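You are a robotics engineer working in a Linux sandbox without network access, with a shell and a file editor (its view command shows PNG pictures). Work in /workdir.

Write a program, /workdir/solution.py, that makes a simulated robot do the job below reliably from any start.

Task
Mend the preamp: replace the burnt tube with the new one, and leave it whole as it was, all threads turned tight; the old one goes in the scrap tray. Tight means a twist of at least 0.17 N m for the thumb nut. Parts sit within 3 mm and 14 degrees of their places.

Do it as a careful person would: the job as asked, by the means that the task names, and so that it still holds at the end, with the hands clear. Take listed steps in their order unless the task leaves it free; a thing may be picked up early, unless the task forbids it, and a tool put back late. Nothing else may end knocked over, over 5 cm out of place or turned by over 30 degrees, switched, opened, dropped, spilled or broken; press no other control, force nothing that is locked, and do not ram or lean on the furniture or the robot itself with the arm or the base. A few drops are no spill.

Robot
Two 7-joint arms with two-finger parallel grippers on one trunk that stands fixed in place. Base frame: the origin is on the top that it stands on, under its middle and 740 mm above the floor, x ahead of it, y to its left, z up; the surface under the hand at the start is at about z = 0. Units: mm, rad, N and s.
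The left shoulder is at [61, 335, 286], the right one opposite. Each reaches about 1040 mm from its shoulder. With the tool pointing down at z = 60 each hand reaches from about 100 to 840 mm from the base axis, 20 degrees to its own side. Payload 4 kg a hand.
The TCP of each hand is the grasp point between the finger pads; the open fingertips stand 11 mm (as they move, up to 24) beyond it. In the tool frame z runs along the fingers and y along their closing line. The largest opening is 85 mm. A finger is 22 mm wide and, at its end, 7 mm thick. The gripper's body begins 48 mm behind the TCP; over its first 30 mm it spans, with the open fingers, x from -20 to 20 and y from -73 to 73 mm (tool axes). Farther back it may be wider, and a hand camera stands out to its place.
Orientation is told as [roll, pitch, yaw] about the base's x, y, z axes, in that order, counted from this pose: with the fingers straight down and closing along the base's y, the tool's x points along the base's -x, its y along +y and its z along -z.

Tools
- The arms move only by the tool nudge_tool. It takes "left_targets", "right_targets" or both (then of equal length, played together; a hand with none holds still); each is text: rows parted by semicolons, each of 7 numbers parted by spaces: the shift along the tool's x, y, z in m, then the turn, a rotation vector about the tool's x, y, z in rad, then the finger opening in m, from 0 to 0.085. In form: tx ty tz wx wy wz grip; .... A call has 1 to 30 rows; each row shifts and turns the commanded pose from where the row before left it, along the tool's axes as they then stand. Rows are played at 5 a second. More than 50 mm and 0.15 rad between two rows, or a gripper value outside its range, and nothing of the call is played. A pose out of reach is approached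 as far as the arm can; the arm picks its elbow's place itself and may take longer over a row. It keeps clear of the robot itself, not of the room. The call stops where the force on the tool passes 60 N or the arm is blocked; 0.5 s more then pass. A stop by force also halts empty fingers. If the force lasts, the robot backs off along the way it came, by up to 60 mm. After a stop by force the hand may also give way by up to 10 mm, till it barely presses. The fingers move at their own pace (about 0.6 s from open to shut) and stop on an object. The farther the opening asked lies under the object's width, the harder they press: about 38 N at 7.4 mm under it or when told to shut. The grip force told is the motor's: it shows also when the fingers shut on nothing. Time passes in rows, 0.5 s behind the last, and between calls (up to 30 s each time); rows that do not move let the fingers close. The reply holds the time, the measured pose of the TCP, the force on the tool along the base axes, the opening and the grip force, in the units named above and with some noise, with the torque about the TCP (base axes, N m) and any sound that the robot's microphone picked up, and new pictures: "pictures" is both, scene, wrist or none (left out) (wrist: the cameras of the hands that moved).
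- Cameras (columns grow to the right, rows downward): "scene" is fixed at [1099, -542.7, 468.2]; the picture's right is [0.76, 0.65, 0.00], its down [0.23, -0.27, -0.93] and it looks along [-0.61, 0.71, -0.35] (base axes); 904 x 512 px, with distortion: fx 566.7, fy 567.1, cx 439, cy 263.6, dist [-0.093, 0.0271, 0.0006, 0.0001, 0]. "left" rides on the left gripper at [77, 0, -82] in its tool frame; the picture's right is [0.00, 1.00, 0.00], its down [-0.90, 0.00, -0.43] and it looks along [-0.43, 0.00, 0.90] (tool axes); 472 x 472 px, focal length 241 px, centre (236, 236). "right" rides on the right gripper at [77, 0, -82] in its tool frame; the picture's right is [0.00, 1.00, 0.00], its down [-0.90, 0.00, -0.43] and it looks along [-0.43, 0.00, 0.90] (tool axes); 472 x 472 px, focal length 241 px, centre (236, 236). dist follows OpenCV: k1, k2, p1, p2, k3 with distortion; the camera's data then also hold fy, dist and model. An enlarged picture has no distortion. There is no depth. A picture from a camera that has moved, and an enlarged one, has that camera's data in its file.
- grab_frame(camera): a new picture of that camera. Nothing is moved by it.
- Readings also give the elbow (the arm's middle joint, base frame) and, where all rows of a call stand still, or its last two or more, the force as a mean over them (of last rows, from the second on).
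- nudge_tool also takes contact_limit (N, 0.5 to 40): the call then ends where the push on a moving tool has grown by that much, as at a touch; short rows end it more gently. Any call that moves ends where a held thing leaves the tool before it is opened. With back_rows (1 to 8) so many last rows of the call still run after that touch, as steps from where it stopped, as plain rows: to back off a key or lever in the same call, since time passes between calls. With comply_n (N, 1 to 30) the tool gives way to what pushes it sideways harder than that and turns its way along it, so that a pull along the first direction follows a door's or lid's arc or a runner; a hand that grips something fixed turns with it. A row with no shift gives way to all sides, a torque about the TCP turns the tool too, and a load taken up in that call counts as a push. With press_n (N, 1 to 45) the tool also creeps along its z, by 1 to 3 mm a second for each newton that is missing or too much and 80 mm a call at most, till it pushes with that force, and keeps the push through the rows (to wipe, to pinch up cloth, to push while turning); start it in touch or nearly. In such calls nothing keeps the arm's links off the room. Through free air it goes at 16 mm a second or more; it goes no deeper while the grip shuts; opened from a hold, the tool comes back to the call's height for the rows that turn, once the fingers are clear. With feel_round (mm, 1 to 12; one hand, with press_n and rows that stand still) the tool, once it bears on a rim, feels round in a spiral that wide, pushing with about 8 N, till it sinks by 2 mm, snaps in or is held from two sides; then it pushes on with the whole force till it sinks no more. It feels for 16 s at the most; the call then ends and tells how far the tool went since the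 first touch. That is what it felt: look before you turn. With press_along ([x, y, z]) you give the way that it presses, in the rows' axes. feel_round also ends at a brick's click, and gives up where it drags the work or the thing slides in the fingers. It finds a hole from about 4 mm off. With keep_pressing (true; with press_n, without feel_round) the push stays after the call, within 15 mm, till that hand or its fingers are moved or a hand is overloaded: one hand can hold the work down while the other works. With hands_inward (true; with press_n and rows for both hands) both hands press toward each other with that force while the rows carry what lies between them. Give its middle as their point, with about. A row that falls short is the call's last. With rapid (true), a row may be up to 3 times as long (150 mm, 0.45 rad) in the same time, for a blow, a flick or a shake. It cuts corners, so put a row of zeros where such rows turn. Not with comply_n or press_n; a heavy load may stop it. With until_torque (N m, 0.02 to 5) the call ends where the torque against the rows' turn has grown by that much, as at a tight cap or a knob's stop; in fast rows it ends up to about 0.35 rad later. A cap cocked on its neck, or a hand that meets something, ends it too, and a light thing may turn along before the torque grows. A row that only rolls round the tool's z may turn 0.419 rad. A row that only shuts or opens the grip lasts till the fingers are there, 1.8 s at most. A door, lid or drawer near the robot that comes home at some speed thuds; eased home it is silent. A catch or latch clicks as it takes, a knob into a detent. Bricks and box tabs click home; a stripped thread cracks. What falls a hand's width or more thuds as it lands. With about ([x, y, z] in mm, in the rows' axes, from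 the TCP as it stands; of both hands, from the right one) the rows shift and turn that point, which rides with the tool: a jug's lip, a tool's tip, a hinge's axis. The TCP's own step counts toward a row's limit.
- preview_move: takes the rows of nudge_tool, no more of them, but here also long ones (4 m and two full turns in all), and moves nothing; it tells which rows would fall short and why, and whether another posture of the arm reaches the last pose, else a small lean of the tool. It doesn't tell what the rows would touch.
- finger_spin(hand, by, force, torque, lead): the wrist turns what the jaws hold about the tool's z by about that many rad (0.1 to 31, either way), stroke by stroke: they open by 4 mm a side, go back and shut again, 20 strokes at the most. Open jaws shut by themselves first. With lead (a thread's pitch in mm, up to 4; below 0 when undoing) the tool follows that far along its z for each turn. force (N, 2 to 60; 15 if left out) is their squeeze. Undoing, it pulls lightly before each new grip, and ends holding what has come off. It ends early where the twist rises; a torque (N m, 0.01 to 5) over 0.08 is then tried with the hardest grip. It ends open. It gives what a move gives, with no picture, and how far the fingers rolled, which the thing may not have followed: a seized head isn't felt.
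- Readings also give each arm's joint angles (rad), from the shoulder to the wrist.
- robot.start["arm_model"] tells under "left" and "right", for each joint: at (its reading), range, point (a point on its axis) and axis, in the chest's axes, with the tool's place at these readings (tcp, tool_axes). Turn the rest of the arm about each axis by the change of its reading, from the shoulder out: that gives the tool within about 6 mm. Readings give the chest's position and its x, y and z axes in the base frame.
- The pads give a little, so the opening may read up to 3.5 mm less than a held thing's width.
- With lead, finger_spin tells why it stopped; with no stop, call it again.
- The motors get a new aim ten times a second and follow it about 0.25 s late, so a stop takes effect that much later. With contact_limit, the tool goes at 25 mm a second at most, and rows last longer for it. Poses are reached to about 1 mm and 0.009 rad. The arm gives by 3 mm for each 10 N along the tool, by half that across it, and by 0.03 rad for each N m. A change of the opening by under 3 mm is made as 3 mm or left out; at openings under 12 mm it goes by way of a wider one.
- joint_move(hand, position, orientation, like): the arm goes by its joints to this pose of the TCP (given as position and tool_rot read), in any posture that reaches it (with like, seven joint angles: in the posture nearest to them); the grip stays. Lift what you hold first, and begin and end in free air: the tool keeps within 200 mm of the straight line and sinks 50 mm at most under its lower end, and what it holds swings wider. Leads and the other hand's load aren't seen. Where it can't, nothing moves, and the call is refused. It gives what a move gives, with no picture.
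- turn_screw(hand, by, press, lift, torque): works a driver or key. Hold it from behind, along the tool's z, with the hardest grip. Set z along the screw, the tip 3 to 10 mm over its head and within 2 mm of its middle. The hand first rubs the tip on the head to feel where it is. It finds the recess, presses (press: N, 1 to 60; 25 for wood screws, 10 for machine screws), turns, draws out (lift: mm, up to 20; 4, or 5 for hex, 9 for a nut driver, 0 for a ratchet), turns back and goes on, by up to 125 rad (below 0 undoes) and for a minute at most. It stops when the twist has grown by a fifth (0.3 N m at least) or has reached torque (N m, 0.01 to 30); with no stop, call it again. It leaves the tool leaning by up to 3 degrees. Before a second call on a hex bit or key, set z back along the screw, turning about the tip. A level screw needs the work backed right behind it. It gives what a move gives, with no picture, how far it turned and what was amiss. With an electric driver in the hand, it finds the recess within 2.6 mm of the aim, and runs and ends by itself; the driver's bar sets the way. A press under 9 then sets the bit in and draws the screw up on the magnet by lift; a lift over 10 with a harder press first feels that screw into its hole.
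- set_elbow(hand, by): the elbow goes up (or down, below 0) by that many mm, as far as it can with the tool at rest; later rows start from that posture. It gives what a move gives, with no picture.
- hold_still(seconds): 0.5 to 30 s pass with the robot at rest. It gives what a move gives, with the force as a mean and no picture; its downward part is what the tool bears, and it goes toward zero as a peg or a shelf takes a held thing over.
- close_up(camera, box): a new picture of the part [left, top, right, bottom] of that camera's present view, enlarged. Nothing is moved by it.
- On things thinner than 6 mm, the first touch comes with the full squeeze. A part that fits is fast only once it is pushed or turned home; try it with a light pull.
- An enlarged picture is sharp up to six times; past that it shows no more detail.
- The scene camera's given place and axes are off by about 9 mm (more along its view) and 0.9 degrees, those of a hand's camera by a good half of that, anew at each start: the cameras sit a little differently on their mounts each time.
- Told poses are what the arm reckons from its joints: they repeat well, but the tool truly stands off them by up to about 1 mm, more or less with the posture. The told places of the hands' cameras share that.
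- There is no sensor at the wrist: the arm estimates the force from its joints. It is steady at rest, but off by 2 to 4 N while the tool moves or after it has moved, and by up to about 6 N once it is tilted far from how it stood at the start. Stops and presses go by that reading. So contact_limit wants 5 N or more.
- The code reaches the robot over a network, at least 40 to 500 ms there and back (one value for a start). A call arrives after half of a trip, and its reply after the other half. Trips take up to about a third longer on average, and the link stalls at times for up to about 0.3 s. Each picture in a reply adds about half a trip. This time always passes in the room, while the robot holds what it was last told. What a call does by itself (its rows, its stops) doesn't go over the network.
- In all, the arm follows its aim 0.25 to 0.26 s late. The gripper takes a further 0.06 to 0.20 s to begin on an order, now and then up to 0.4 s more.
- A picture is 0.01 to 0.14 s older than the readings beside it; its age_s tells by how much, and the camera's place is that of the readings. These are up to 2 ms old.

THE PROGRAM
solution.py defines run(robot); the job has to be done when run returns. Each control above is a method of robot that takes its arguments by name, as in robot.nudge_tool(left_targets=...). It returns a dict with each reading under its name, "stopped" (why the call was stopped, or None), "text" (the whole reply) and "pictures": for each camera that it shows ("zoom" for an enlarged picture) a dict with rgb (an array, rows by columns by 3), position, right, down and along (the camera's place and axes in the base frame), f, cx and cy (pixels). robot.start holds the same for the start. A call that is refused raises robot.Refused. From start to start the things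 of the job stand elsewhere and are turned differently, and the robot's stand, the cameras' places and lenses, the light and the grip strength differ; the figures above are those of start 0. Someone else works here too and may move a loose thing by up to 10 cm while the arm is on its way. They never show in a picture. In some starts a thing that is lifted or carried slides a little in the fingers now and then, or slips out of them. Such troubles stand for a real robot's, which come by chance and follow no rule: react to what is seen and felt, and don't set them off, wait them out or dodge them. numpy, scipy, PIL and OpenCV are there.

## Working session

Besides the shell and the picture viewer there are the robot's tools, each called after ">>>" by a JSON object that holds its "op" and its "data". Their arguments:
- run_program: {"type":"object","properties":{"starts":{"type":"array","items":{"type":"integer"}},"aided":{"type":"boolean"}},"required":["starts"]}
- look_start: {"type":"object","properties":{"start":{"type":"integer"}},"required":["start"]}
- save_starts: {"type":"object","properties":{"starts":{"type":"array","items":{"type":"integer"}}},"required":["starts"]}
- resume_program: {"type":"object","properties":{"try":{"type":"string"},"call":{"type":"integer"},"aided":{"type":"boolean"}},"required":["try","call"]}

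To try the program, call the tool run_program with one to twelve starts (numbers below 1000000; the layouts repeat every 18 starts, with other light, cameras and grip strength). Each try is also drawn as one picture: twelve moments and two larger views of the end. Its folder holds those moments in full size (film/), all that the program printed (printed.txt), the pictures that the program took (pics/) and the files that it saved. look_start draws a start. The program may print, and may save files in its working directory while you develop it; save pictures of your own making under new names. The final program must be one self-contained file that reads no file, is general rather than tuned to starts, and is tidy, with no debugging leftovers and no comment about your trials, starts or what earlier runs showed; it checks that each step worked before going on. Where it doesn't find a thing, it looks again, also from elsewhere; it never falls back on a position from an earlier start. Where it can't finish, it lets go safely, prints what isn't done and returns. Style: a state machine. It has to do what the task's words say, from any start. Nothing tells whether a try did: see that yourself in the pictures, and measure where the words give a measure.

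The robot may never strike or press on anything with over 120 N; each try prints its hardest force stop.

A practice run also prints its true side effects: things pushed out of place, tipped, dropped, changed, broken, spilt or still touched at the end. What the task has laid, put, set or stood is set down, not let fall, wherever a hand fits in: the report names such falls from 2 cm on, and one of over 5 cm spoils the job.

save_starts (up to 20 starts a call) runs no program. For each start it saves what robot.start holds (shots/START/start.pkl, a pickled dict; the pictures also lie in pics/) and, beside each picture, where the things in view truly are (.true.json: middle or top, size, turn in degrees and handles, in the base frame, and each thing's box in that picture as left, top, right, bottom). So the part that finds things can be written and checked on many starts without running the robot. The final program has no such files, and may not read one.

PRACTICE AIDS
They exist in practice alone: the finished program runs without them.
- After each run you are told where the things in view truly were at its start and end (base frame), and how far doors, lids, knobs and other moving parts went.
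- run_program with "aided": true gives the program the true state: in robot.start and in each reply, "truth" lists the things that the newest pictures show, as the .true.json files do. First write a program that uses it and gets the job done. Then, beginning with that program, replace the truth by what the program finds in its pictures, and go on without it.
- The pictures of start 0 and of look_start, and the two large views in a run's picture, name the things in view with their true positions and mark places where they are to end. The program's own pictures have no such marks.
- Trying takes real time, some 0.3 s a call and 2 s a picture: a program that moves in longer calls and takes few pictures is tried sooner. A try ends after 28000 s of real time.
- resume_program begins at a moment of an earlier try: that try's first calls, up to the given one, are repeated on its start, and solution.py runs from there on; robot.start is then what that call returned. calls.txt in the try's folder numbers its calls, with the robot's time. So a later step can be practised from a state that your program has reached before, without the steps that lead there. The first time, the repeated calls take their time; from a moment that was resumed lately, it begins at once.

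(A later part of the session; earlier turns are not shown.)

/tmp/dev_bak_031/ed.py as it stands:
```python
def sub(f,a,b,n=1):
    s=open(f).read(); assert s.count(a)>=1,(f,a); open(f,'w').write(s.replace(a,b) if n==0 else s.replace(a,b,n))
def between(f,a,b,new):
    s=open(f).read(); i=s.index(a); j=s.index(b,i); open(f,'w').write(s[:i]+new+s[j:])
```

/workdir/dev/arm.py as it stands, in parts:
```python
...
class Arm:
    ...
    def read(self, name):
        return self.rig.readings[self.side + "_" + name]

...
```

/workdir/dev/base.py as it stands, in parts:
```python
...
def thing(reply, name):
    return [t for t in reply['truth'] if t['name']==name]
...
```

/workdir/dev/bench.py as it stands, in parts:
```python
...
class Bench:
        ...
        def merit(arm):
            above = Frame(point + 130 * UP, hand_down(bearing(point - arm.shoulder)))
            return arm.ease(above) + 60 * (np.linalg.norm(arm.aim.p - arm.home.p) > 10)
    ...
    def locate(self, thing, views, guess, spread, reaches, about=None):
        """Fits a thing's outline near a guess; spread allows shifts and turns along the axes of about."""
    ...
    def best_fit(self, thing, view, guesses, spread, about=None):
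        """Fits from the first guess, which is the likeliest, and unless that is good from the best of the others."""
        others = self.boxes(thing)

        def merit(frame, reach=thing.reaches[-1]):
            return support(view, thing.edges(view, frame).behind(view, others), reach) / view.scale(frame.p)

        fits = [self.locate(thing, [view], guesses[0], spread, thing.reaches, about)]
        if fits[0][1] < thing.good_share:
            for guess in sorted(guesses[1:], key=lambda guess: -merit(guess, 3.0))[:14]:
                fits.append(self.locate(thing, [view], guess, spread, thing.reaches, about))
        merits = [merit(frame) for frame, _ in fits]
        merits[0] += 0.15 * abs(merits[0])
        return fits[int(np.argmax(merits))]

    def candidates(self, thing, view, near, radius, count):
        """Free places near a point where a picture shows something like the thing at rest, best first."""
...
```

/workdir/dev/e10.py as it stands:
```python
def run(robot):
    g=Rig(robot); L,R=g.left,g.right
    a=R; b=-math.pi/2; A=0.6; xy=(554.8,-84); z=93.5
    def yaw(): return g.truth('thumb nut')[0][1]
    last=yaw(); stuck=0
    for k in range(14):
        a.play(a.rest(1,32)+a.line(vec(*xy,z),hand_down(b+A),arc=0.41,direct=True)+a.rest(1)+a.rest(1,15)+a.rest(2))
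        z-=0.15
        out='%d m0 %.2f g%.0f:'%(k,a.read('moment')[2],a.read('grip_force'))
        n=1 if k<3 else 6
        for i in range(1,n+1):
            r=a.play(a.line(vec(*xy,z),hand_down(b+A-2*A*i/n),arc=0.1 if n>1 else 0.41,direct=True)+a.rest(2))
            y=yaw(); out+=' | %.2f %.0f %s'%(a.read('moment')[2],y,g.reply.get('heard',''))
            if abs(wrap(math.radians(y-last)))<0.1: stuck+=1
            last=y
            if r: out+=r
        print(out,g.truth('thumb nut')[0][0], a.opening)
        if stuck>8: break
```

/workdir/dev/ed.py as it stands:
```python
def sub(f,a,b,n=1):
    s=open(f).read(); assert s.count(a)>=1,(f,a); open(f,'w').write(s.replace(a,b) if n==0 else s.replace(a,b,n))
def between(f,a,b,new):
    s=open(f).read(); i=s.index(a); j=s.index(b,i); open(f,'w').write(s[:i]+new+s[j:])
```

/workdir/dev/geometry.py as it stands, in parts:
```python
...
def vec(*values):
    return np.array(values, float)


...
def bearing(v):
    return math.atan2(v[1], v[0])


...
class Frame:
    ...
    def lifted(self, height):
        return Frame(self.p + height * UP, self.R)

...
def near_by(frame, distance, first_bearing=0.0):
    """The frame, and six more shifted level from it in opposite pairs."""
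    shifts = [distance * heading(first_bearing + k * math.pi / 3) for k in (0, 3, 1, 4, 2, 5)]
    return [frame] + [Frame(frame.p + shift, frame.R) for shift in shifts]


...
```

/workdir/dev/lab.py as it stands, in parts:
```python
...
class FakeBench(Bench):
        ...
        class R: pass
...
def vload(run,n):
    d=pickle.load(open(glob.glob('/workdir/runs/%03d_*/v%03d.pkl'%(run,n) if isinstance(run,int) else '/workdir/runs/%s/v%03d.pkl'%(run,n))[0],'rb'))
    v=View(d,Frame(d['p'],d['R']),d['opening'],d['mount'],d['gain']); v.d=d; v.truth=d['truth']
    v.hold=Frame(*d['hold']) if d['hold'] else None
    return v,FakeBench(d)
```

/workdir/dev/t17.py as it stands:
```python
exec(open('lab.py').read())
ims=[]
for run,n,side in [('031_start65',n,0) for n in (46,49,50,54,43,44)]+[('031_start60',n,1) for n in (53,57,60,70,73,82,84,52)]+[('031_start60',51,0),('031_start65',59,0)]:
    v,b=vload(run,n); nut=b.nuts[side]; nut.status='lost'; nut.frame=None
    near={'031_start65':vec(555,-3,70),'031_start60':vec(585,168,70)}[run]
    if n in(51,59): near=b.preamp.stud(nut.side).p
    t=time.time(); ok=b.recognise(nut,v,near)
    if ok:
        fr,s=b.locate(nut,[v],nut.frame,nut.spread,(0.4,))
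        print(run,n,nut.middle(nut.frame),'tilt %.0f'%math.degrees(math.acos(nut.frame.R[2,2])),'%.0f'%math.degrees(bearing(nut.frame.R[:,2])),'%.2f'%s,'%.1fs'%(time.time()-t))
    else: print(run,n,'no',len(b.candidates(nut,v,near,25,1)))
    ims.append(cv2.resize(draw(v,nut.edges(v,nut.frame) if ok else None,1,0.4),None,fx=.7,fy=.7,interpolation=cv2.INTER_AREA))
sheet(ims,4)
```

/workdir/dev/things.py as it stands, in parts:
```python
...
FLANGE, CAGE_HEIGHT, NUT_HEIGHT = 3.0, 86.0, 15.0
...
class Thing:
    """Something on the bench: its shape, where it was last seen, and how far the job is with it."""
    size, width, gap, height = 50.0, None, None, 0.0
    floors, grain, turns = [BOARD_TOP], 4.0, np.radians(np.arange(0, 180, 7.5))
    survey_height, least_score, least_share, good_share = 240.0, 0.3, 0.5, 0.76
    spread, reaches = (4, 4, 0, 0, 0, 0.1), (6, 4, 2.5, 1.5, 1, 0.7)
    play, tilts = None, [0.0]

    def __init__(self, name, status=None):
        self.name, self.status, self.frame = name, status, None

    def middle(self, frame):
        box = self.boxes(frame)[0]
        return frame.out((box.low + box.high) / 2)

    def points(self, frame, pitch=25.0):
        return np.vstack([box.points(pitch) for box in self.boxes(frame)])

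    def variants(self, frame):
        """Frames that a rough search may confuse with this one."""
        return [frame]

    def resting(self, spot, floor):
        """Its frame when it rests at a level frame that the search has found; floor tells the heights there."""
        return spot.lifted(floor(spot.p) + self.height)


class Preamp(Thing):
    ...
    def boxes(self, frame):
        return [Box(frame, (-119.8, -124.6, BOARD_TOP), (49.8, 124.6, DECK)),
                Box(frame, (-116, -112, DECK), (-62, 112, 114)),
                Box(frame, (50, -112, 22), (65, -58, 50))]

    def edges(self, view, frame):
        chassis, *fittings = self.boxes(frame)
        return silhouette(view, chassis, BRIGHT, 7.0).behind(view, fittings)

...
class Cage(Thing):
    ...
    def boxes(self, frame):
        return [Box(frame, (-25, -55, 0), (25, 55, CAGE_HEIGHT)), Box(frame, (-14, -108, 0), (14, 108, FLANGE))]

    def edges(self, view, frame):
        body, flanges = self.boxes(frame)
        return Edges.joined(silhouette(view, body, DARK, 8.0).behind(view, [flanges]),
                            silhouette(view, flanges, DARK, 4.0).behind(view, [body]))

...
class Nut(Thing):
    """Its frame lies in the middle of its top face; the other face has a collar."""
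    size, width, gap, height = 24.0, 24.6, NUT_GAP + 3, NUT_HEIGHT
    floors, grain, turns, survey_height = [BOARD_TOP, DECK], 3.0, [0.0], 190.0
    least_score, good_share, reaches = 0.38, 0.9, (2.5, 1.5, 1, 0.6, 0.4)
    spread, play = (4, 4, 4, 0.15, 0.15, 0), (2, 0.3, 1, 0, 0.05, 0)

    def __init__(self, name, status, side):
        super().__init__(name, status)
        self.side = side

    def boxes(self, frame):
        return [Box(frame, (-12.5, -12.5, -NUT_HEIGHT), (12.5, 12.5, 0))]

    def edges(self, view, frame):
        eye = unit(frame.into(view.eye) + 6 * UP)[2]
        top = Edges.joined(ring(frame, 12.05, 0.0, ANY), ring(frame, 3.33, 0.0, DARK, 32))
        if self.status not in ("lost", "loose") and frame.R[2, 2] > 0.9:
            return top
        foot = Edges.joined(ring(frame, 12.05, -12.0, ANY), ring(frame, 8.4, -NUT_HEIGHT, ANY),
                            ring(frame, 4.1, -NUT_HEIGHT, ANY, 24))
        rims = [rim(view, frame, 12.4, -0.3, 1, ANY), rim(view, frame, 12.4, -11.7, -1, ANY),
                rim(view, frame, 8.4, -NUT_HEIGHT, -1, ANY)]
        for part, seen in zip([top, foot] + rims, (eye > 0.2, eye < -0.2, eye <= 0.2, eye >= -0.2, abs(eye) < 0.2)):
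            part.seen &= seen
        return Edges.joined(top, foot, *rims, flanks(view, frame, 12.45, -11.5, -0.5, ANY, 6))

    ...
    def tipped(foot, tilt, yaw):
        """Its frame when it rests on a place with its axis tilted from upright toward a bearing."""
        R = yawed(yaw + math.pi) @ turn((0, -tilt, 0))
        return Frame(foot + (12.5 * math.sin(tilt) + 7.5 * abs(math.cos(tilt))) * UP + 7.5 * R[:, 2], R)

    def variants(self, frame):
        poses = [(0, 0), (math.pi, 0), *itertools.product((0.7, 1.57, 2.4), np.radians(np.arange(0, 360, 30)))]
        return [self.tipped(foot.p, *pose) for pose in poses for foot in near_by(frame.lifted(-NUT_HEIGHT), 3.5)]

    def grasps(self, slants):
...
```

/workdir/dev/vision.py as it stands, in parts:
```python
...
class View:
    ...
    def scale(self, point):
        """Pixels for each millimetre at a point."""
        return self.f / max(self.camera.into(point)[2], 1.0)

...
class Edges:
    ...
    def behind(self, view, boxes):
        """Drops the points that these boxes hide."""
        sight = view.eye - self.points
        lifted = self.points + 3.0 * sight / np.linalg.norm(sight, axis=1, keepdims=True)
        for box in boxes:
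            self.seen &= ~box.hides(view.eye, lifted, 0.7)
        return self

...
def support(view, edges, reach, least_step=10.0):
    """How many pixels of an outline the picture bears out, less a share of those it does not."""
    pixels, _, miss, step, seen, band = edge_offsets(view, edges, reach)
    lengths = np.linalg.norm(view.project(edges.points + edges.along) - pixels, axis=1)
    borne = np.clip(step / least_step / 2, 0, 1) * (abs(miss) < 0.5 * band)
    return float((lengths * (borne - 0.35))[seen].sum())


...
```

```bash
cd /workdir/dev && sed -n 330,640p job.py; cat hooks.py build.sh
```

```text
                arm.seize(nut)
                low = arm.tool.p[2]
                arm.play(arm.line(arm.aim.lifted(3.5)) + arm.rest(2))
                if arm.tool.p[2] - low > 2.2 and not arm.feel(12.0, limit=9.0, step=3.0):
                    return
                arm.move(pose)
                arm.release(NUT_GAP, "threaded")
        raise Trouble(f"the {nut.name} does not come off")

    def nut_grasps(self, top):
        return [Frame(top + NUT_HOLD * UP, hand_down(self.preamp.frame.yaw + angle))
                for angle in np.radians(np.arange(0, 360, 30))]

    def park_nut(self, arm):
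        nut = arm.load
        boxes = self.obstacles()
        spots = [(35, 110), (-38, 105), (35, 85), (90, 160), (-100, 160)]
        options = []
        for rank, (u, v) in enumerate(spots):
            spot = self.preamp.frame(u, v * nut.side, 0)
            for pose in self.nut_grasps(at_height(spot, self.floor(spot) + NUT_HEIGHT)):
                away = abs(wrap(pose.yaw - arm.aim.yaw))
                margin = self.margin(arm, pose.lifted(4), NUT_GAP, boxes, nut.points(arm.hold) - 3 * UP)
                options.append((min(margin, 15) - 2 * rank - away, pose))
        pose = max(options, key=lambda option: option[0])[1]
        self.travel(arm, pose.lifted(20))
        self.see_load(arm, arm.look(nut.middle(arm.tool @ arm.hold), 35))
        place = level(*pose.lifted(-NUT_HOLD).p, (arm.aim @ arm.hold).yaw)
        self.lower(arm, [place], 8, 6.0, 1.0)
        arm.release(NUT_GAP, "parked")
        nut.frame = level(*nut.frame.p[:2], place.p[2], 0)
        self.rise(arm, 30)

    def refind_nut(self, nut):
        """Finds out whether a nut that has left the fingers sits on its stud, stands upright or lies astray."""
        self.clear_hands()
        self.find(nut, nut.frame.p)
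        top, tilt = nut.frame.p, math.acos(min(nut.frame.R[2, 2], 1))
        standing = self.floor(top) + NUT_HEIGHT
        if tilt < 0.2 and np.hypot(*(self.preamp.stud(nut.side).p - top)[:2]) < 3 and top[2] > SEATED:
            nut.frame, nut.status = level(*top, 0), "threaded"
        elif tilt < 0.14 and abs(top[2] - standing) < 4:
            nut.frame, nut.status = level(*top[:2], standing, 0), "parked"
        else:
            nut.status = "loose"

    def take_nut(self, nut):
        arm, boxes, stud = self.nut_arm(nut), self.obstacles(nut), self.nut_pose(nut, SEATED)
        pose = max(self.nut_grasps(nut.frame.p), key=lambda pose: min(
            self.margin(arm, pose.lifted(4), NUT_GAP, boxes), 15) - abs(wrap(pose.yaw - stud.yaw)))
        try:
            self.travel(arm, pose.lifted(25), NUT_GAP + 8)
            frame, share = self.best_fit(nut, arm.look(nut.frame.p, 30), near_by(nut.frame, 3.5), (2, 2, 0, 0, 0, 0))
            if share < 0.65:
                raise Trouble(f"the {nut.name} is no longer as it was seen")
            nut.frame, arm.grip = level(*frame.p, pose.yaw), NUT_GAP
            self.descend(arm, Frame(nut.frame.p + NUT_HOLD * UP, pose.R))
        except Trouble:
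            nut.status = "loose"
            raise
        arm.seize(nut)
        self.rise(arm, 10)

    def start_nut(self, arm):
        nut, stud = arm.load, Stud("stud")
        self.travel(arm, self.nut_pose(nut, STUD_TOP + NUT_HEIGHT + 30))
        self.see_preamp(arm.look(), (8, 5, 3, 1.5))
        guess = self.preamp.stud(nut.side)
        view = arm.look(guess.p + 18 * UP, 42)
        self.see_load(arm, view)
        tip, share = self.locate(stud, [view], guess, (1.5, 1.5, 0, 0, 0, 0), (2, 1.2, 0.7, 0.4))
        if share > 0.5:
            self.shift_preamp(Frame(self.preamp.frame.p + tip.p - guess.p, self.preamp.frame.R))
        place = level(*self.preamp.stud(nut.side).p[:2], SEATED + 6, (arm.aim @ arm.hold).yaw)
        self.lower(arm, near_by(place, 1.4, place.yaw), 11, 2.5)
        arm.release(NUT_GAP, "threaded")

    def withstands_twist(self, arm, nut):
        """Whether the wrist's twist on a seated nut rises to well over what counts as tight."""
        arm.play(arm.line(self.nut_pose(nut, SEATED, 0.35), arc=0.41) + arm.rest(2))
        reply = self.rig.call("finger_spin", hand=arm.side, by=0.7, force=30, torque=PROOF_TWIST, lead=1.0)
        arm.aim = arm.tool
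        return "torque asked for" in (reply["stopped"] or "")

    def screw_nut(self, nut):
        arm, height = self.reach_nut(nut, nut.frame.p[2], 1.5)
        proofs = 0
        for _ in range(10):
            count = int(np.clip(math.ceil((height - SEATED) / STROKE_RISE) + 3, 4, 12))
            height = self.check_nut(arm, nut, self.strokes(arm, nut, height, -1, count))
            while height < SEATED + 1.2 and self.withstands_twist(arm, nut):
                proofs += 1
                if proofs == 2:
                    nut.status = "tight"
                    self.rise(arm, 30)
                    return
        raise Trouble(f"the {nut.name} does not get tight")

    # The cage

    def cage_grasp(self, end):
        return Frame((0, 0, CAGE_HEIGHT - 10), hand_down(end * math.pi / 2))

    def cage_spots(self):
        return [self.station.moved((u, v, BOARD_TOP)) for v in (0, -50, 50, -100, 100) for u in (112, 130)]

    def plan_cage(self, arms, grasps):
        """The best arm, grasp and parking place for carrying the cage between the preamp and the board."""
        cage, boxes, plans = self.cage, self.obstacles(self.cage), []
        seat = self.preamp.frame.lifted(DECK)
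        for arm, grasp in itertools.product(arms, grasps):
            spots = self.cage_spots() if cage.status in ("fitted", "held") else [cage.frame]
            for rank, spot in enumerate(spots):
                points = cage.points(grasp.inverse()) - vec(0, 0, 10)
                margin = min(self.margin(arm, spot @ grasp, CAGE_GAP, boxes, points, 140),
                             20 + 0.3 * arm.ease(seat @ grasp, (seat @ grasp).lifted(90)))
                plans.append((margin - 0.3 * rank, arm, grasp, spot))
        return max(plans, key=lambda plan: plan[0])[1:]

    def refind_cage(self, cage):
        self.clear_hands()
        self.find(cage, cage.frame.p)
        on_studs = np.linalg.norm(cage.frame.p - self.preamp.frame.lifted(DECK).p) < 4
        square = abs(math.sin(cage.frame.yaw - self.preamp.frame.yaw)) < 0.04
        cage.status = "fitted" if on_studs and square else "parked"

    def take_cage(self):
        cage = self.cage
        if abs(wrap(cage.frame.yaw - self.preamp.frame.yaw)) > math.pi / 2:
            cage.frame = cage.frame.moved((0, 0, 0), (0, 0, math.pi))
        arm, grasp, _ = self.plan_cage(self.arms, [self.cage_grasp(1), self.cage_grasp(-1)])
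        self.travel(arm, (cage.frame @ grasp).lifted(54), CAGE_GAP)
        view = arm.look()
        frame, share = self.locate(cage, [view], cage.frame, cage.spread, cage.reaches)
        if share < cage.least_share:
            cage.status = "lost"
            raise Trouble("the cage is no longer where it was seen")
        cage.frame, fitted = frame, cage.status == "fitted"
        self.descend(arm, frame @ grasp)
        arm.seize(cage)
        if fitted:
            for tube, side in ((self.old, 1), (self.good, -1)):
                tube.frame = tube.frame or self.preamp.socket(side)
            if arm.feel(24.0, limit=15.0, step=3.0):
                arm.move(frame @ grasp, step=5.0)
                arm.release(CAGE_GAP, "fitted")
                self.rise(arm, 40)
                raise Trouble("the cage is caught")
        self.rise(arm, 40 if fitted else 20)
        self.see_load(arm, arm.look())

    def park_cage(self, arm):
        _, _, spot = self.plan_cage([arm], [arm.hold.inverse()])
        self.travel(arm, arm.carrying(spot).lifted(25))
        self.see_load(arm, arm.look())
        self.lower(arm, [spot], 8, 5.0, 1.5)
        arm.release(CAGE_GAP, "parked")
        self.rise(arm, 50)

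    def fit_cage(self, arm):
        self.travel(arm, arm.carrying(self.preamp.frame.lifted(152)))
        for height in (100, STUD_TOP + 5):
            view = arm.look()
            self.see_load(arm, view)
            self.cage.frame = view.tool @ arm.hold
            try:
                self.see_preamp(view)
            finally:
                self.cage.frame = None
            arm.move(arm.carrying(self.preamp.frame.lifted((arm.aim @ arm.hold).p[2])))
            arm.move(arm.carrying(self.preamp.frame.lifted(height)), step=8.0)
        seat = self.preamp.frame.lifted(DECK)
        twisted = [seat.moved((0, 0, 0), (0, 0, yaw)) for yaw in (0.016, -0.016)]
        self.lower(arm, near_by(seat, 1.5, seat.yaw + math.pi / 2) + twisted, 21, 3.0)
        arm.release(CAGE_GAP, "fitted")
        self.rise(arm, 50)

    # The tubes

    def tell_tubes_apart(self):
        """The burnt tube is the one whose mirrored dome has turned white."""
        middle = self.preamp.frame(0, 0, 120)
        arm = self.nearest_arm(middle)
        self.hover(arm, middle, 110)
        view = arm.look()
        self.see_preamp(view)
        cap = np.vstack([circle(radius, GLASS_HEIGHT + math.sqrt(GLASS_RADIUS ** 2 - radius ** 2), 12) for radius in (3, 6, 9)])
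        pale = {side: np.median(view.colours(self.preamp.socket(side).out(cap)).min(axis=1)) for side in (-1, 1)}
        self.burnt_side = max(pale, key=pale.get)
        self.old.frame, self.good.frame = (self.preamp.socket(side * self.burnt_side) for side in (1, -1))

    def tray_beds(self):
        tray = self.tray.frame
        return [lying(*tray(0, 0, BASE_RADIUS), tray.yaw + angle) for angle in (0, math.pi)]

    def pull_old_tube(self):
        tube = self.old
        self.tell_tubes_apart()
        plan = self.plan_carry(tube, [0.87, 1.05, 0.7], self.round_about(tube.frame), self.tray_beds())
        if plan is None:
            raise Trouble("no grasp leads from the burnt tube to the tray")
        arm, grasp, source, _ = plan
        self.travel(arm, (source @ grasp).lifted(45), TUBE_GAP)
        frame, share = self.locate(tube, [arm.look(tube.middle(source), 65)], source, (2, 2, 1, 0, 0, 0), tube.reaches)
        if share < 0.3:
            raise Trouble("the burnt tube is not where it was seen")
        tube.frame = frame
        self.descend(arm, frame @ grasp)
        arm.seize(tube)
        try:
            arm.move(arm.aim.lifted(22), step=3.0)
        finally:
            self.rig.sounds = self.rig.listen()[1:]

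    def scrap_old_tube(self, arm):
        tube, tray, boxes = self.old, self.tray, self.obstacles()

        def bed():
            return max(self.tray_beds(), key=lambda bed: self.margin(arm, arm.carrying(bed), TUBE_GAP, boxes))

        self.travel(arm, arm.carrying(bed()).lifted(60))
        frame, share = self.locate(tray, [arm.look()], tray.frame, tray.spread, (10, 8) + tray.reaches)
        if share > 0.7:
            tray.frame = frame
        else:
            self.find(tray, tray.frame.p)
            boxes = self.obstacles()
            self.travel(arm, arm.carrying(bed()).lifted(60))
        self.see_load(arm, arm.look(tube.middle(arm.tool @ arm.hold), 60))
        arm.move(arm.carrying(bed()).lifted(30))
        self.lower(arm, near_by(bed(), 10.0, bed().yaw), 22, 12.0, 1.5)
        arm.release(TUBE_GAP, "lost")
        self.refind_tube(tube)

    def take_new_tube(self):
        tube = self.new
        arm, views = self.nearest_arm(tube.frame.p), []
        frame, spread = level(*self.block.frame.p, 0), (3, 3, 0.5, 0.02, 0.02, 0)
        for roll in (0, 2.0, -2.0, -2.7, 2.7, 1.0, -1.0):
            self.hover(arm, tube.middle(frame), 85, roll, 30)
            views.append(arm.look(tube.middle(frame), 50))
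            frame, share = self.best_fit(tube, views[-1], near_by(frame, 5.0), spread)
            if share < tube.least_share:
                tube.status = "lost"
                raise Trouble("the new tube does not stand in the holder")
            frame, _ = self.locate(tube, views, frame, spread, tube.reaches[2:])
            keyed = tube.keyed(views[-1], frame)
            tube.frame = keyed or frame
            if keyed:
                break
        else:
            raise Trouble("the new tube's key stripe is not seen")
        socket, boxes = self.preamp.socket(self.burnt_side), self.obstacles(tube)
        grasps = [Frame((0, 0, TUBE_HEIGHT - 5), hand_down(angle)) for angle in (0.5, -0.5, 0, 0.9, -0.9)]
        arm, grasp = max(itertools.product(self.arms, grasps), key=lambda plan: min(
            self.margin(plan[0], tube.frame @ plan[1], TUBE_GAP, boxes, lift=100),
            self.margin(plan[0], socket @ plan[1], TUBE_GAP, boxes, lift=100)))
        self.travel(arm, (tube.frame @ grasp).lifted(40), TUBE_GAP + 6)
        view = arm.look(tube.middle(tube.frame), 50)
        tube.frame, share = self.locate(tube, [view], tube.frame, (2, 2, 0.5, 0.01, 0.01, 0), tube.reaches)
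        if share < tube.least_share:
            tube.status = "lost"
            raise Trouble("the new tube is no longer in the holder")
        self.descend(arm, tube.frame @ grasp)
        arm.seize(tube)
        self.rise(arm, 22)

    def plug_new_tube(self, arm):
        tube = self.new
        self.travel(arm, arm.carrying(self.preamp.socket(self.burnt_side)).lifted(26))
        self.see_preamp(arm.look())
        view = arm.look(tube.middle(arm.tool @ arm.hold), 50)
        self.see_load(arm, view)
        keyed = tube.keyed(view, view.tool @ arm.hold)
        if keyed:
            arm.hold = view.tool.inverse() @ keyed
        socket = self.preamp.socket(self.burnt_side)
        self.lower(arm, near_by(socket, 2.5, arm.aim.yaw)[:3], 16, 3.5)
        arm.feel(-24.0, limit=27.0)
        arm.release(TUBE_GAP - 2, "plugged" if "snap" in self.rig.sounds else "unseated")
        tube.frame = socket
        self.rise(arm, 45)

    def press_tube(self, tube):
        """Pushes a tube that is in its socket home with the shut fingertips."""
        middle = self.preamp.frame(0, 0, 120)
        arm = self.nearest_arm(middle)
        self.hover(arm, middle, 110)
        self.see_preamp(arm.look())
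        tube.frame = self.preamp.socket(self.burnt_side if tube is self.new else -self.burnt_side)
        pose = Frame(tube.frame(0, 0, TUBE_HEIGHT + finger_length(0)), hand_down(bearing(middle - arm.shoulder)))
        self.travel(arm, pose.lifted(18), 0.0)
        arm.settle(pose.lifted(14))
        arm.feel(-20.0)
        inside = abs(arm.tool.p[2] - pose.p[2]) < 4
        if inside:
            arm.feel(-24.0, limit=25.0)
        self.rise(arm, 30)
        if not inside:
            tube.status = "lost" if tube is self.new else tube.status
            raise Trouble(f"the {tube.name} does not sit in its socket")
        tube.status = "plugged"


def run(robot):
    Job(robot).run()


# ======== dev hooks
import pickle, os, time, traceback, json
np.set_printoptions(precision=1, suppress=True, linewidth=170)
_log = open('log.txt', 'w')
_trace = open('trace.txt', 'w')
_n = [0, 0]
def _say(*a):
    print(*a, file=_log); _log.flush()
def _draw(view, edges, reach):
    im = view.image.astype(np.uint8)[:, :, ::-1].copy()
    px, n, miss, step, seen, band = edge_offsets(view, edges, reach)
    for q, m, s, ok in zip(px, miss, step, seen):
        if ok: cv2.circle(im, (int(q[0] * 16), int(q[1] * 16)), 18, (0, 255, 0) if s > 8 and abs(m) < 0.5 * band else (255, 0, 255), -1, cv2.LINE_AA, 4)
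    return im
_fit = fit
def fit(views, outline, guess, spread, reaches, **k):
    v, s = _fit(views, outline, guess, spread, reaches, **k)
    import sys
    f = sys._getframe(1); who = f.f_code.co_name
    if who == 'locate':
        if f.f_back.f_code.co_name == 'best_fit': return v, s
        who = f.f_back.f_code.co_name + ':' + f.f_locals['thing'].name.replace(' ', '_')
    _n[1] += 1
    im = _draw(views[-1], outline(v, views[-1]), reaches[-1])
    cv2.putText(im, '%.2f' % s, (4, 465), 0, 0.6, (0, 255, 255), 2)
    cv2.imwrite('f%03d_%s.jpg' % (_n[1], who.replace(':', '-')), im)
    _say('   fit%03d v%03d %s %.2f' % (_n[1], getattr(views[-1], 'n', -1), who, s), np.array2string(v * np.where(np.array(spread) < 0.25, 57.3, 1), precision=2))
    return v, s
_best = Bench.best_fit
def best_fit(self, thing, view, guesses, spread, about=None):
    import sys
    frame, s = _best(self, thing, view, guesses, spread, about)
    who = sys._getframe(1).f_code.co_name + ':' + thing.name.replace(' ', '_'); _n[1] += 1
    im = _draw(view, thing.edges(view, frame).behind(view, self.boxes(thing)), thing.reaches[-1])
    cv2.putText(im, '%.2f' % s, (4, 465), 0, 0.6, (0, 255, 255), 2)
    cv2.imwrite('f%03d_%s.jpg' % (_n[1], who.replace(':', '-')), im)
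    a = about or guesses[0]; d = a.into(thing.middle(frame)) - a.into(thing.middle(guesses[0]))
    _say('   fit%03d v%03d %s %.2f' % (_n[1], getattr(view, 'n', -1), who, s), d, np.degrees(a.R.T @ rotvec(frame.R @ guesses[0].R.T)), 'SLID' if about and np.linalg.norm(d) > 4 else '')
    return frame, s
Bench.best_fit = best_fit
_look = Arm.look
def look(self, *a):
    v = _look(self, *a); _n[0] += 1; v.n = _n[0]
    r = self.rig.readings
    pickle.dump(dict(rgb=v.image.astype(np.uint8), f=v.f, cx=v.centre[0] + .5, cy=v.centre[1] + .5, p=v.tool.p, R=v.tool.R, opening=self.opening, mount=self.mount, gain=self.gain, truth=r.get('truth'),
                     things={t.name: (t.frame.p, t.frame.R, t.status) for t in _job[0].things if t.frame}, hold=(self.hold.p, self.hold.R) if self.load else None), open('v%03d.pkl' % v.n, 'wb'))
    return v
Arm.look = look
_call = Rig.call
_calls = [0]
def call(self, name, **k):
    r = _call(self, name, **k); _calls[0] += 1
    if name not in ('grab_frame', 'close_up'):
        h = 'left' if 'left_targets' in k or k.get('hand') == 'left' else 'right'
        a = self.arms[h == 'left']; off = a.aim.inverse() @ a.tool
        print('c%d t%.1f' % (_calls[0], r['time_s']), name, h, len(k.get(h + '_targets', '').split(';')), {n: v for n, v in k.items() if 'targets' not in n}, 'p', a.tool.p, 'yaw %.2f tilt %.2f' % (a.tool.yaw, math.acos(min(1, -a.tool.R[2, 2]))), 'off', a.tool.p - a.aim.p, '%.3f' % np.linalg.norm(rotvec(off.R)), 'F', np.array(a.read('force')), 'Mz %.2f' % a.read('moment')[2], 'o', a.opening, 'g', a.read('grip_force'), 'j', np.array2string(np.array(a.read('joint angles')), precision=2), '|', r['text'].split('time_s')[0][:300].replace('\n', ' '), file=_trace); _trace.flush()
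    if r.get('stopped') or r.get('heard'):
        h = 'left' if 'left_targets' in k or k.get('hand') == 'left' else 'right'
        _say('   c%d' % _calls[0], h, np.array(r.get(h + '_position', 0)), np.array(r.get(h + '_force', 0)), r.get(h + '_opening'), 'HEARD %s' % r.get('heard') if r.get('heard') else '', (r.get('stopped') or '').replace('the force on the tool changed by as much as was asked', 'touch')[:110].split(';')[0])
    return r
Rig.call = call
_job = [None]
_next = Job.next_state
def next_state(self):
    _job[0] = self
    s = _next(self)
    _say('c%d t%.0f' % (_calls[0], self.rig.readings['time_s']), s and s[0].__name__, *([getattr(a, 'name', None) or getattr(a, 'side', a) for a in s[1:]] if s else []))
    try:
        rig = self.rig; robot, rig.robot = rig.robot, None
        import copyreg
        state = _freeze(self)
        pickle.dump(state, open('s%04d.pkl' % _calls[0], 'wb'))
    finally:
        rig.robot = robot
    return s
Job.next_state = next_state
def _freeze(job):
    def fz(o):
        if isinstance(o, Frame): return ('F', o.p, o.R)
        if isinstance(o, Thing): return ('T', job.things.index(o))
        if isinstance(o, Arm): return ('A', job.arms.index(o))
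        return ('V', o)
    plain = lambda o, skip: {k: fz(v) for k, v in vars(o).items() if k not in skip}
    return dict(job=plain(job, ('rig', 'arms', 'things', 'nuts')), things=[plain(t, ()) for t in job.things], arms=[plain(a, ('rig',)) for a in job.arms], calls=_calls[0])
def _thaw(job, s):
    def th(t): return Frame(t[1], t[2]) if t[0] == 'F' else job.things[t[1]] if t[0] == 'T' else job.arms[t[1]] if t[0] == 'A' else t[1]
    for o, d in [(job, s['job'])] + list(zip(job.things, s['things'])) + list(zip(job.arms, s['arms'])):
        for k, v in d.items(): setattr(o, k, th(v))
    _calls[0] = s['calls']
_init = Trouble.__init__
def _tinit(self, *a):
    _init(self, *a); _say('   !! c%d' % _calls[0], *a)
Trouble.__init__ = _tinit
def run(robot):
    job = Job.__new__(Job)
    if RESUME:
        s = pickle.load(open(RESUME, 'rb'))
        robot.start['pictures'] = {h: s['arms'][i]['lens'][1] for i, h in enumerate(('right', 'left'))}
    job.__init__(robot)
    if RESUME: _thaw(job, s)
    _job[0] = job
    try:
        (experiment(job) if 'experiment' in globals() else job.run())
    except Exception:
        _say(traceback.format_exc()); print(traceback.format_exc()[-600:])
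    _say('end c%d t%.0f' % (_calls[0], job.rig.readings['time_s']), [(t.name, t.status) for t in job.things[3:]])
#!/bin/bash
# build.sh final | build.sh dev [resume.pkl] [experiment.py]
cd /workdir/dev
cat geometry.py vision.py things.py arm.py bench.py job.py > ../solution.py
if [ "$1" != final ]; then echo "RESUME = '$2'" >> ../solution.py; cat hooks.py $3 >> ../solution.py; fi
python3 -m py_compile ../solution.py && rm -rf ../__pycache__
```

```bash
cd /workdir/dev && python3 t17.py
```

```text
031_start65 46 no 1
031_start65 49 [555.5   -1.59  70.92] tilt 177 -116 0.72 3.9s
031_start65 50 [555.3   -1.85  70.79] tilt 179 -22 0.99 3.9s
031_start65 54 [555.31  -1.29  71.27] tilt 180 34 0.91 3.7s
031_start65 43 [561.08  -9.27  78.83] tilt 33 -50 0.46 3.8s
031_start65 44 [555.53  -1.79  70.6 ] tilt 179 -42 0.94 3.6s
031_start60 53 no 1
031_start60 57 [584.38 169.39  75.15] tilt 92 -179 0.58 3.6s
031_start60 60 [583.56 169.56  73.68] tilt 92 -179 0.57 3.4s
031_start60 70 [582.66 168.99  76.77] tilt 140 22 0.55 3.6s
031_start60 73 [583.55 169.76  72.75] tilt 92 -179 0.59 3.7s
031_start60 82 [583.67 169.8   73.46] tilt 92 -179 0.62 3.9s
031_start60 84 [582.45 169.16  76.38] tilt 140 23 0.54 3.8s
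031_start60 52 [589.86 167.8   70.44] tilt 1 -149 0.89 3.7s
031_start60 51 [555.67 -35.3   73.84] tilt 0 70 0.80 3.6s
031_start65 59 [521.73 -20.5   73.73] tilt 180 -28 0.91 3.7s
```

View /tmp/a.png

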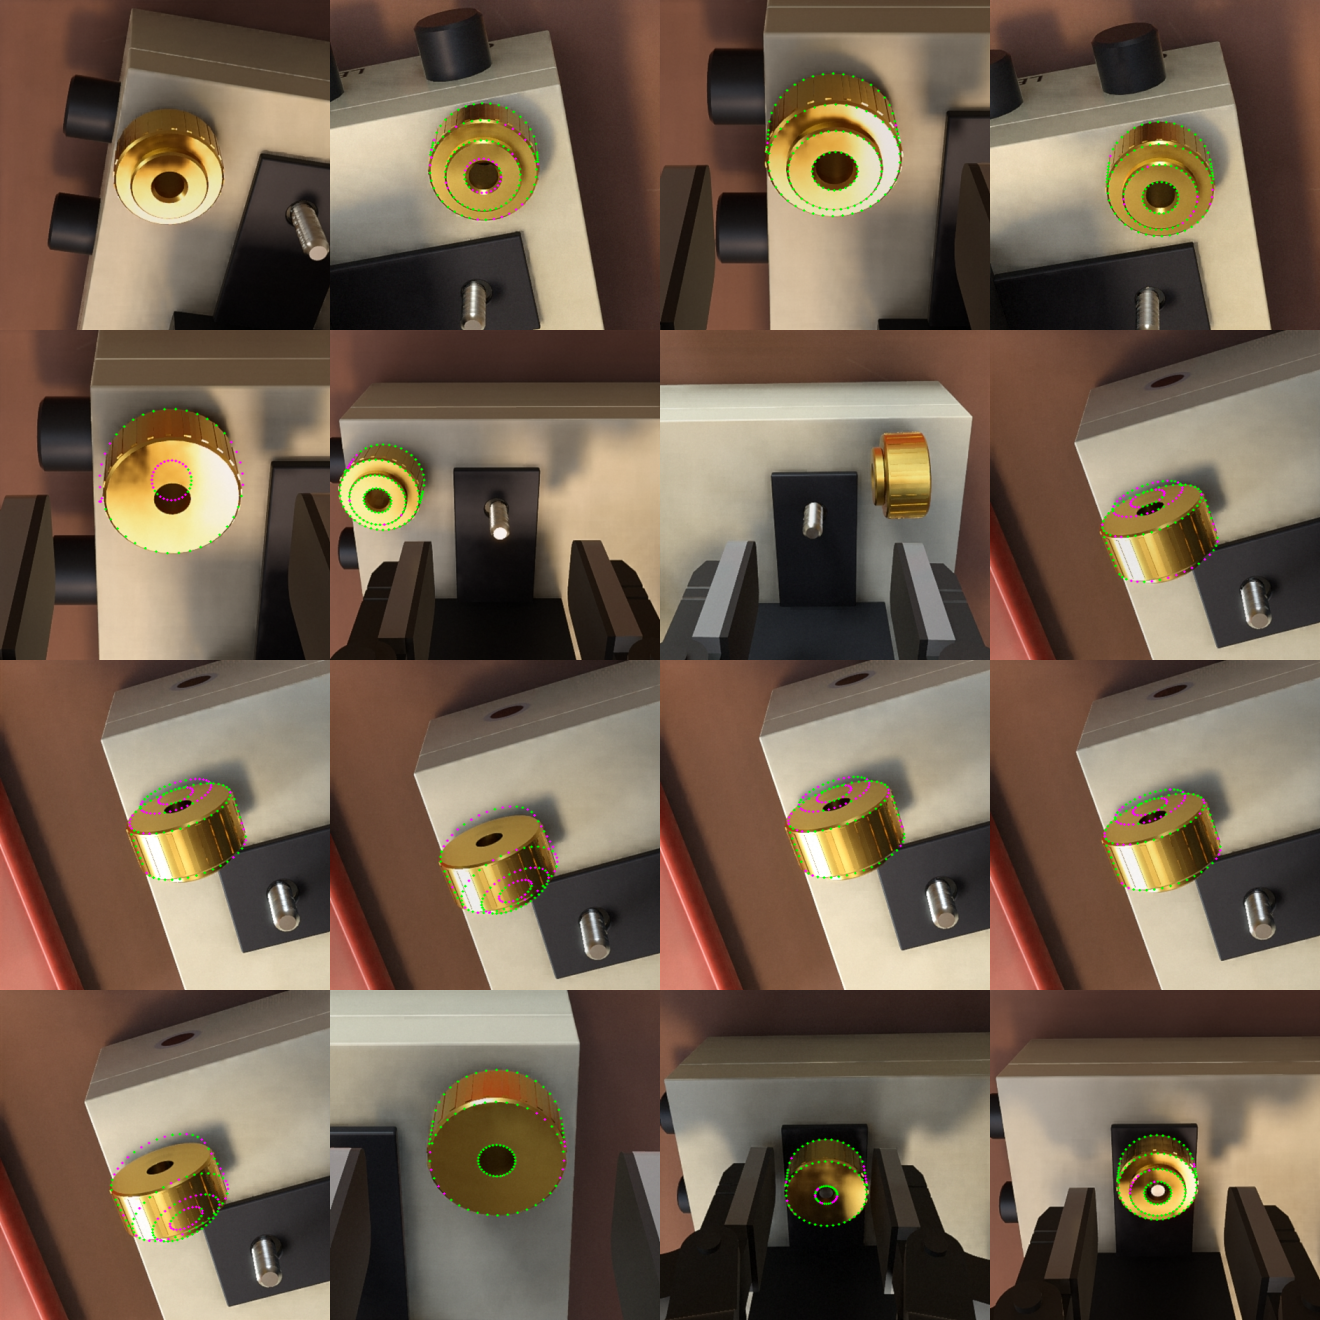

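```bash
cd /workdir/dev && cat > t18.py <<'E'
exec(open('lab.py').read())
ims=[]
for run,n,side in [('031_start65',n,0) for n in (46,49,43)]+[('031_start60',n,1) for n in (53,57,70,84,52)]:
    v,b=vload(run,n); nut=b.nuts[side]; nut.status='lost'; nut.frame=None
    near={'031_start65':vec(555,-3,70),'031_start60':vec(585,168,70)}[run]
    g=b.candidates(nut,v,near,25,1)[0]
    print(run,n,'guess',g.p)
    res=[]
    t=time.time()
    poses = [(0, 0), (math.pi, 0), *itertools.product((1.57,), np.radians(np.arange(0, 360, 30)))]
    for pose in poses:
        gs=[nut.tipped(f.p,*pose) for f in near_by(g.lifted(-15),3.5)]
        for k,gg in enumerate(gs[:1]):
            fr,s=b.locate(nut,[v],gg,nut.spread,(5,4,2.5,1.5,1,0.6,0.4))
            m=support(v,nut.edges(v,fr).behind(v,b.boxes(nut)),0.4)/v.scale(fr.p)
            res.append((s,m,np.degrees(pose),nut.middle(fr),math.degrees(math.acos(fr.R[2,2])),math.degrees(bearing(fr.R[:,2]))))
    for r in sorted(res,key=lambda r:-r[0])[:4]: print('   %.2f %.0f'%r[:2],*r[2:4],'%.0f %.0f'%r[4:])
    print('   %.1fs'%(time.time()-t))
E
python3 t18.py
```

```text
031_start65 46 guess [561.  -5.  78.]
   0.51 31 [ 89.95 150.  ] [559.62  -4.19  72.81] 95 151
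   0.49 25 [ 89.95 330.  ] [557.38  -2.93  72.76] 83 -29
   0.49 12 [89.95 60.  ] [559.07  -4.61  76.78] 92 64
   0.47 15 [ 89.95 240.  ] [560.14  -3.19  77.6 ] 97 -114
   1.8s
031_start65 49 guess [557.  -1.  78.]
   0.78 91 [180.   0.] [555.87  -1.23  72.64] 178 -103
   0.77 65 [0. 0.] [555.83  -1.42  69.45] 1 -143
   0.52 39 [ 89.95 210.  ] [555.85  -1.2   72.38] 93 -154
   0.50 10 [89.95 90.  ] [557.88  -1.04  76.63] 95 96
   1.9s
031_start65 43 guess [561. -10.  78.]
   0.44 15 [ 89.95 120.  ] [560.51 -10.38  74.8 ] 93 129
   0.42 2 [89.95  0.  ] [559.18  -7.78  74.39] 95 -8
   0.41 3 [89.95 30.  ] [559.61  -9.69  76.88] 81 17
   0.39 6 [ 89.95 210.  ] [562.31  -8.91  77.79] 101 -161
   1.9s
031_start60 53 guess [585. 170.  78.]
   0.75 41 [89.95  0.  ] [582.21 169.01  74.82] 87 2
   0.54 30 [ 89.95 180.  ] [585.29 169.01  74.66] 93 -178
   0.52 14 [89.95 30.  ] [585.56 169.35  75.16] 86 27
   0.47 11 [ 89.95 210.  ] [585.69 169.93  73.95] 92 -156
   1.9s
031_start60 57 guess [583. 170.  78.]
   0.94 73 [89.95  0.  ] [581.47 169.48  74.73] 90 2
   0.61 51 [ 89.95 180.  ] [584.32 169.42  74.99] 92 -179
   0.49 7 [89.95 60.  ] [580.67 168.41  71.41] 92 56
   0.44 9 [ 89.95 240.  ] [583.21 169.6   75.72] 92 -125
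   1.9s
031_start60 70 guess [583. 170.  78.]
   0.98 75 [89.95  0.  ] [581.37 169.84  74.55] 90 2
   0.56 49 [ 89.95 180.  ] [584.34 169.69  75.02] 92 -179
   0.50 11 [89.95 60.  ] [581.71 168.4   74.79] 95 56
   0.41 15 [ 89.95 120.  ] [583.44 168.91  73.51] 97 126
   2.0s
031_start60 84 guess [583. 170.  78.]
   0.96 75 [89.95  0.  ] [581.34 169.9   74.58] 90 2
   0.59 55 [ 89.95 180.  ] [584.04 169.9   74.39] 92 -179
   0.45 16 [ 89.95 270.  ] [581.63 170.33  75.1 ] 88 -87
   0.43 7 [89.95 60.  ] [582.49 168.21  74.76] 92 58
   1.8s
031_start60 52 guess [590. 168.  78.]
   0.88 70 [0. 0.] [589.86 167.8   70.44] 1 -149
   0.48 47 [180.   0.] [589.87 168.02  73.9 ] 179 71
   0.36 5 [89.95 60.  ] [590.21 168.71  74.26] 84 63
   0.36 10 [89.95 90.  ] [590.89 172.29  81.26] 86 87
   1.6s
```

```bash
cd /workdir/dev && python3 - <<'E'
from ed import *
sub('bench.py','key=lambda guess: -merit(guess, 3.0))[:14]:','key=lambda guess: -merit(guess, 3.0))[:thing.tries]:')
sub('things.py','    play, tilts = None, [0.0]\n','    play, tilts, tries = None, [0.0], 14\n')
sub('things.py','''    least_score, good_share, reaches = 0.38, 0.9, (2.5, 1.5, 1, 0.6, 0.4)
''','''    least_score, good_share, reaches = 0.38, 0.9, (3.5, 2.5, 1.5, 1, 0.6, 0.4)
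''')
sub('things.py','''        self.side = side

''','''        self.side = side

    @property
    def astray(self):
        return self.status in ("lost", "loose")

    @property
    def tries(self):
        return 200 if self.astray else 14

''')
sub('things.py','if self.status not in ("lost", "loose") and frame.R[2, 2] > 0.9:','if not self.astray and frame.R[2, 2] > 0.9:')
sub('things.py','''        poses = [(0, 0), (math.pi, 0), *itertools.product((0.7, 1.57, 2.4), np.radians(np.arange(0, 360, 30)))]
        return [self.tipped(foot.p, *pose) for pose in poses for foot in near_by(frame.lifted(-NUT_HEIGHT), 3.5)]
''','''        foot = frame.lifted(-NUT_HEIGHT)
        poses = [(0, 0), (math.pi, 0), *itertools.product([math.pi / 2], np.radians(np.arange(0, 360, 30)))]
        leaning = itertools.product((0.6, 2.5), np.radians(np.arange(0, 360, 45)))
        return ([self.tipped(spot.p, *pose) for pose in poses for spot in near_by(foot, 4.0) + near_by(foot, 7.0, 0.5)[1:]]
                + [self.tipped(foot.p, *pose) for pose in leaning])
''')
E
python3 t17.py
```

```text
031_start65 46 [555.2   -1.98  70.74] tilt 179 -2 0.97 19.4s
031_start65 49 [555.68  -1.4   72.12] tilt 179 -55 0.86 19.9s
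031_start65 50 [555.29  -1.86  70.79] tilt 179 -30 0.97 20.2s
031_start65 54 [555.27  -1.27  71.24] tilt 180 74 0.91 21.5s
031_start65 43 [557.41  -6.82  70.24] tilt 1 -165 0.94 21.3s
031_start65 44 [555.53  -1.78  70.57] tilt 179 -41 0.93 20.4s
031_start60 53 [582.18 169.04  74.98] tilt 87 3 0.75 20.7s
031_start60 57 [581.46 169.48  74.71] tilt 90 2 0.95 20.8s
031_start60 60 [581.3  169.61  75.05] tilt 90 2 0.95 21.8s
031_start60 70 [581.35 169.85  74.49] tilt 90 2 0.98 21.9s
031_start60 73 [581.51 169.72  74.7 ] tilt 90 2 0.97 21.6s
031_start60 82 [581.11 169.79  74.  ] tilt 90 2 0.97 20.5s
031_start60 84 [581.29 169.91  74.45] tilt 90 2 1.00 20.6s
031_start60 52 [589.86 167.8   70.44] tilt 1 -149 0.89 19.8s
031_start60 51 [555.67 -35.3   73.84] tilt 0 71 0.80 19.3s
031_start65 59 [521.7  -20.46  73.63] tilt 180 -28 0.92 19.7s
```

View /tmp/a.png

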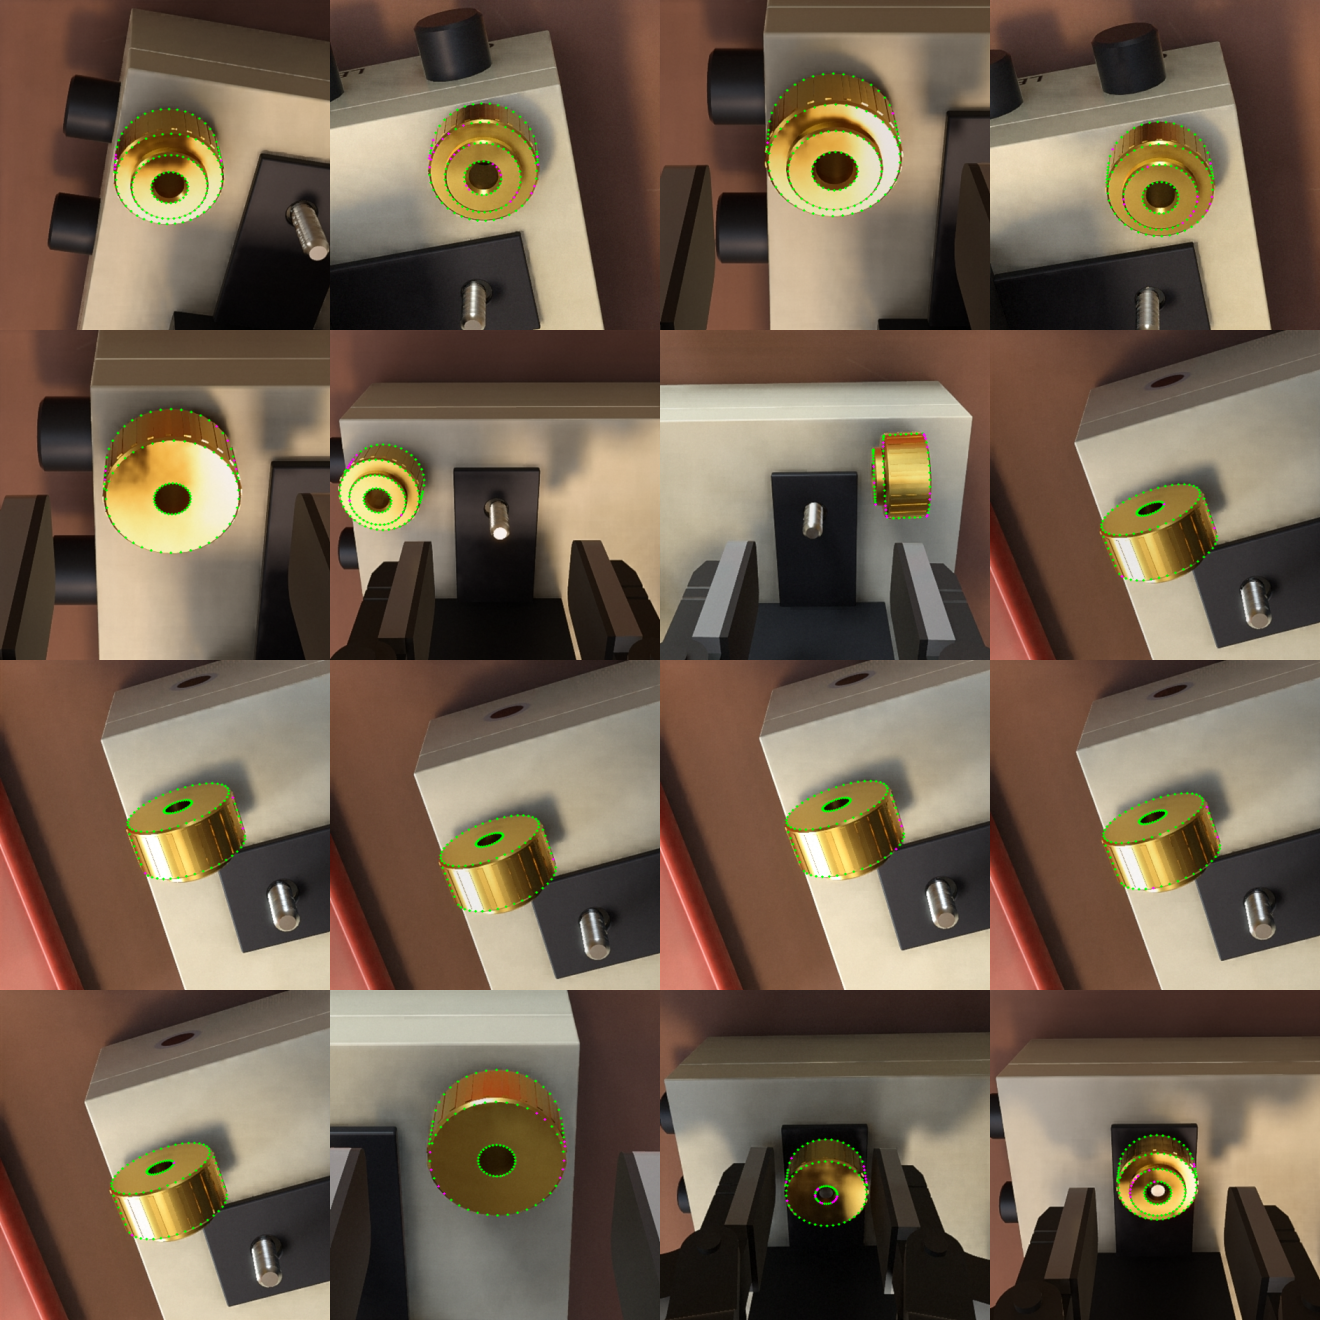

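```bash
cd /workdir/dev && python3 - <<'E'
from ed import *
sub('bench.py','''                fits.append(self.locate(thing, [view], guess, spread, thing.reaches, about))
''','''                fits.append(self.locate(thing, [view], guess, spread, thing.reaches, about))
                if fits[-1][1] > 0.94:
                    break
''')
sub('things.py','''    @property
    def tries(self):
        return 200 if self.astray else 14
''','''    @property
    def tries(self):
        return 200 if self.astray else 14

    @property
    def least_share(self):
        return 0.65 if self.astray else 0.5
''')
E
cat p0.py; grep -n "^c" ../runs/031_start60/log.txt | sed -n 14,24p; grep -n "^c" ../runs/031_start65/log.txt | sed -n 10,20p; ./build.sh dev /workdir/runs/031_start60/s0297.pkl p0.py; ls ../runs | tail -3
```

```text
PATIENCE = 2
65:c204 t609 take_cage
68:c214 t630 fit_cage left
76:c238 t669 take_nut right thumb nut
78:c245 t683 start_nut left
83:c251 t692 screw_nut right thumb nut
95:c287 t868 take_nut left thumb nut
97:c296 t885 start_nut left
100:c297 t887 refind_nut left thumb nut
107:c329 t962 refind_nut left thumb nut
114:c361 t1042 refind_nut left thumb nut
121:c393 t1125 refind_nut left thumb nut
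45:c140 t446 pull_old_tube
49:c149 t463 scrap_old_tube left
54:c163 t492 take_new_tube
64:c182 t527 plug_new_tube right
69:c196 t552 take_cage
72:c207 t571 fit_cage left
78:c223 t594 take_nut right thumb nut
80:c230 t604 start_nut left
83:c231 t605 refind_nut right thumb nut
89:c245 t634 take_nut right thumb nut
92:c248 t644 refind_nut right thumb nut
031_start63
031_start64
031_start65
```

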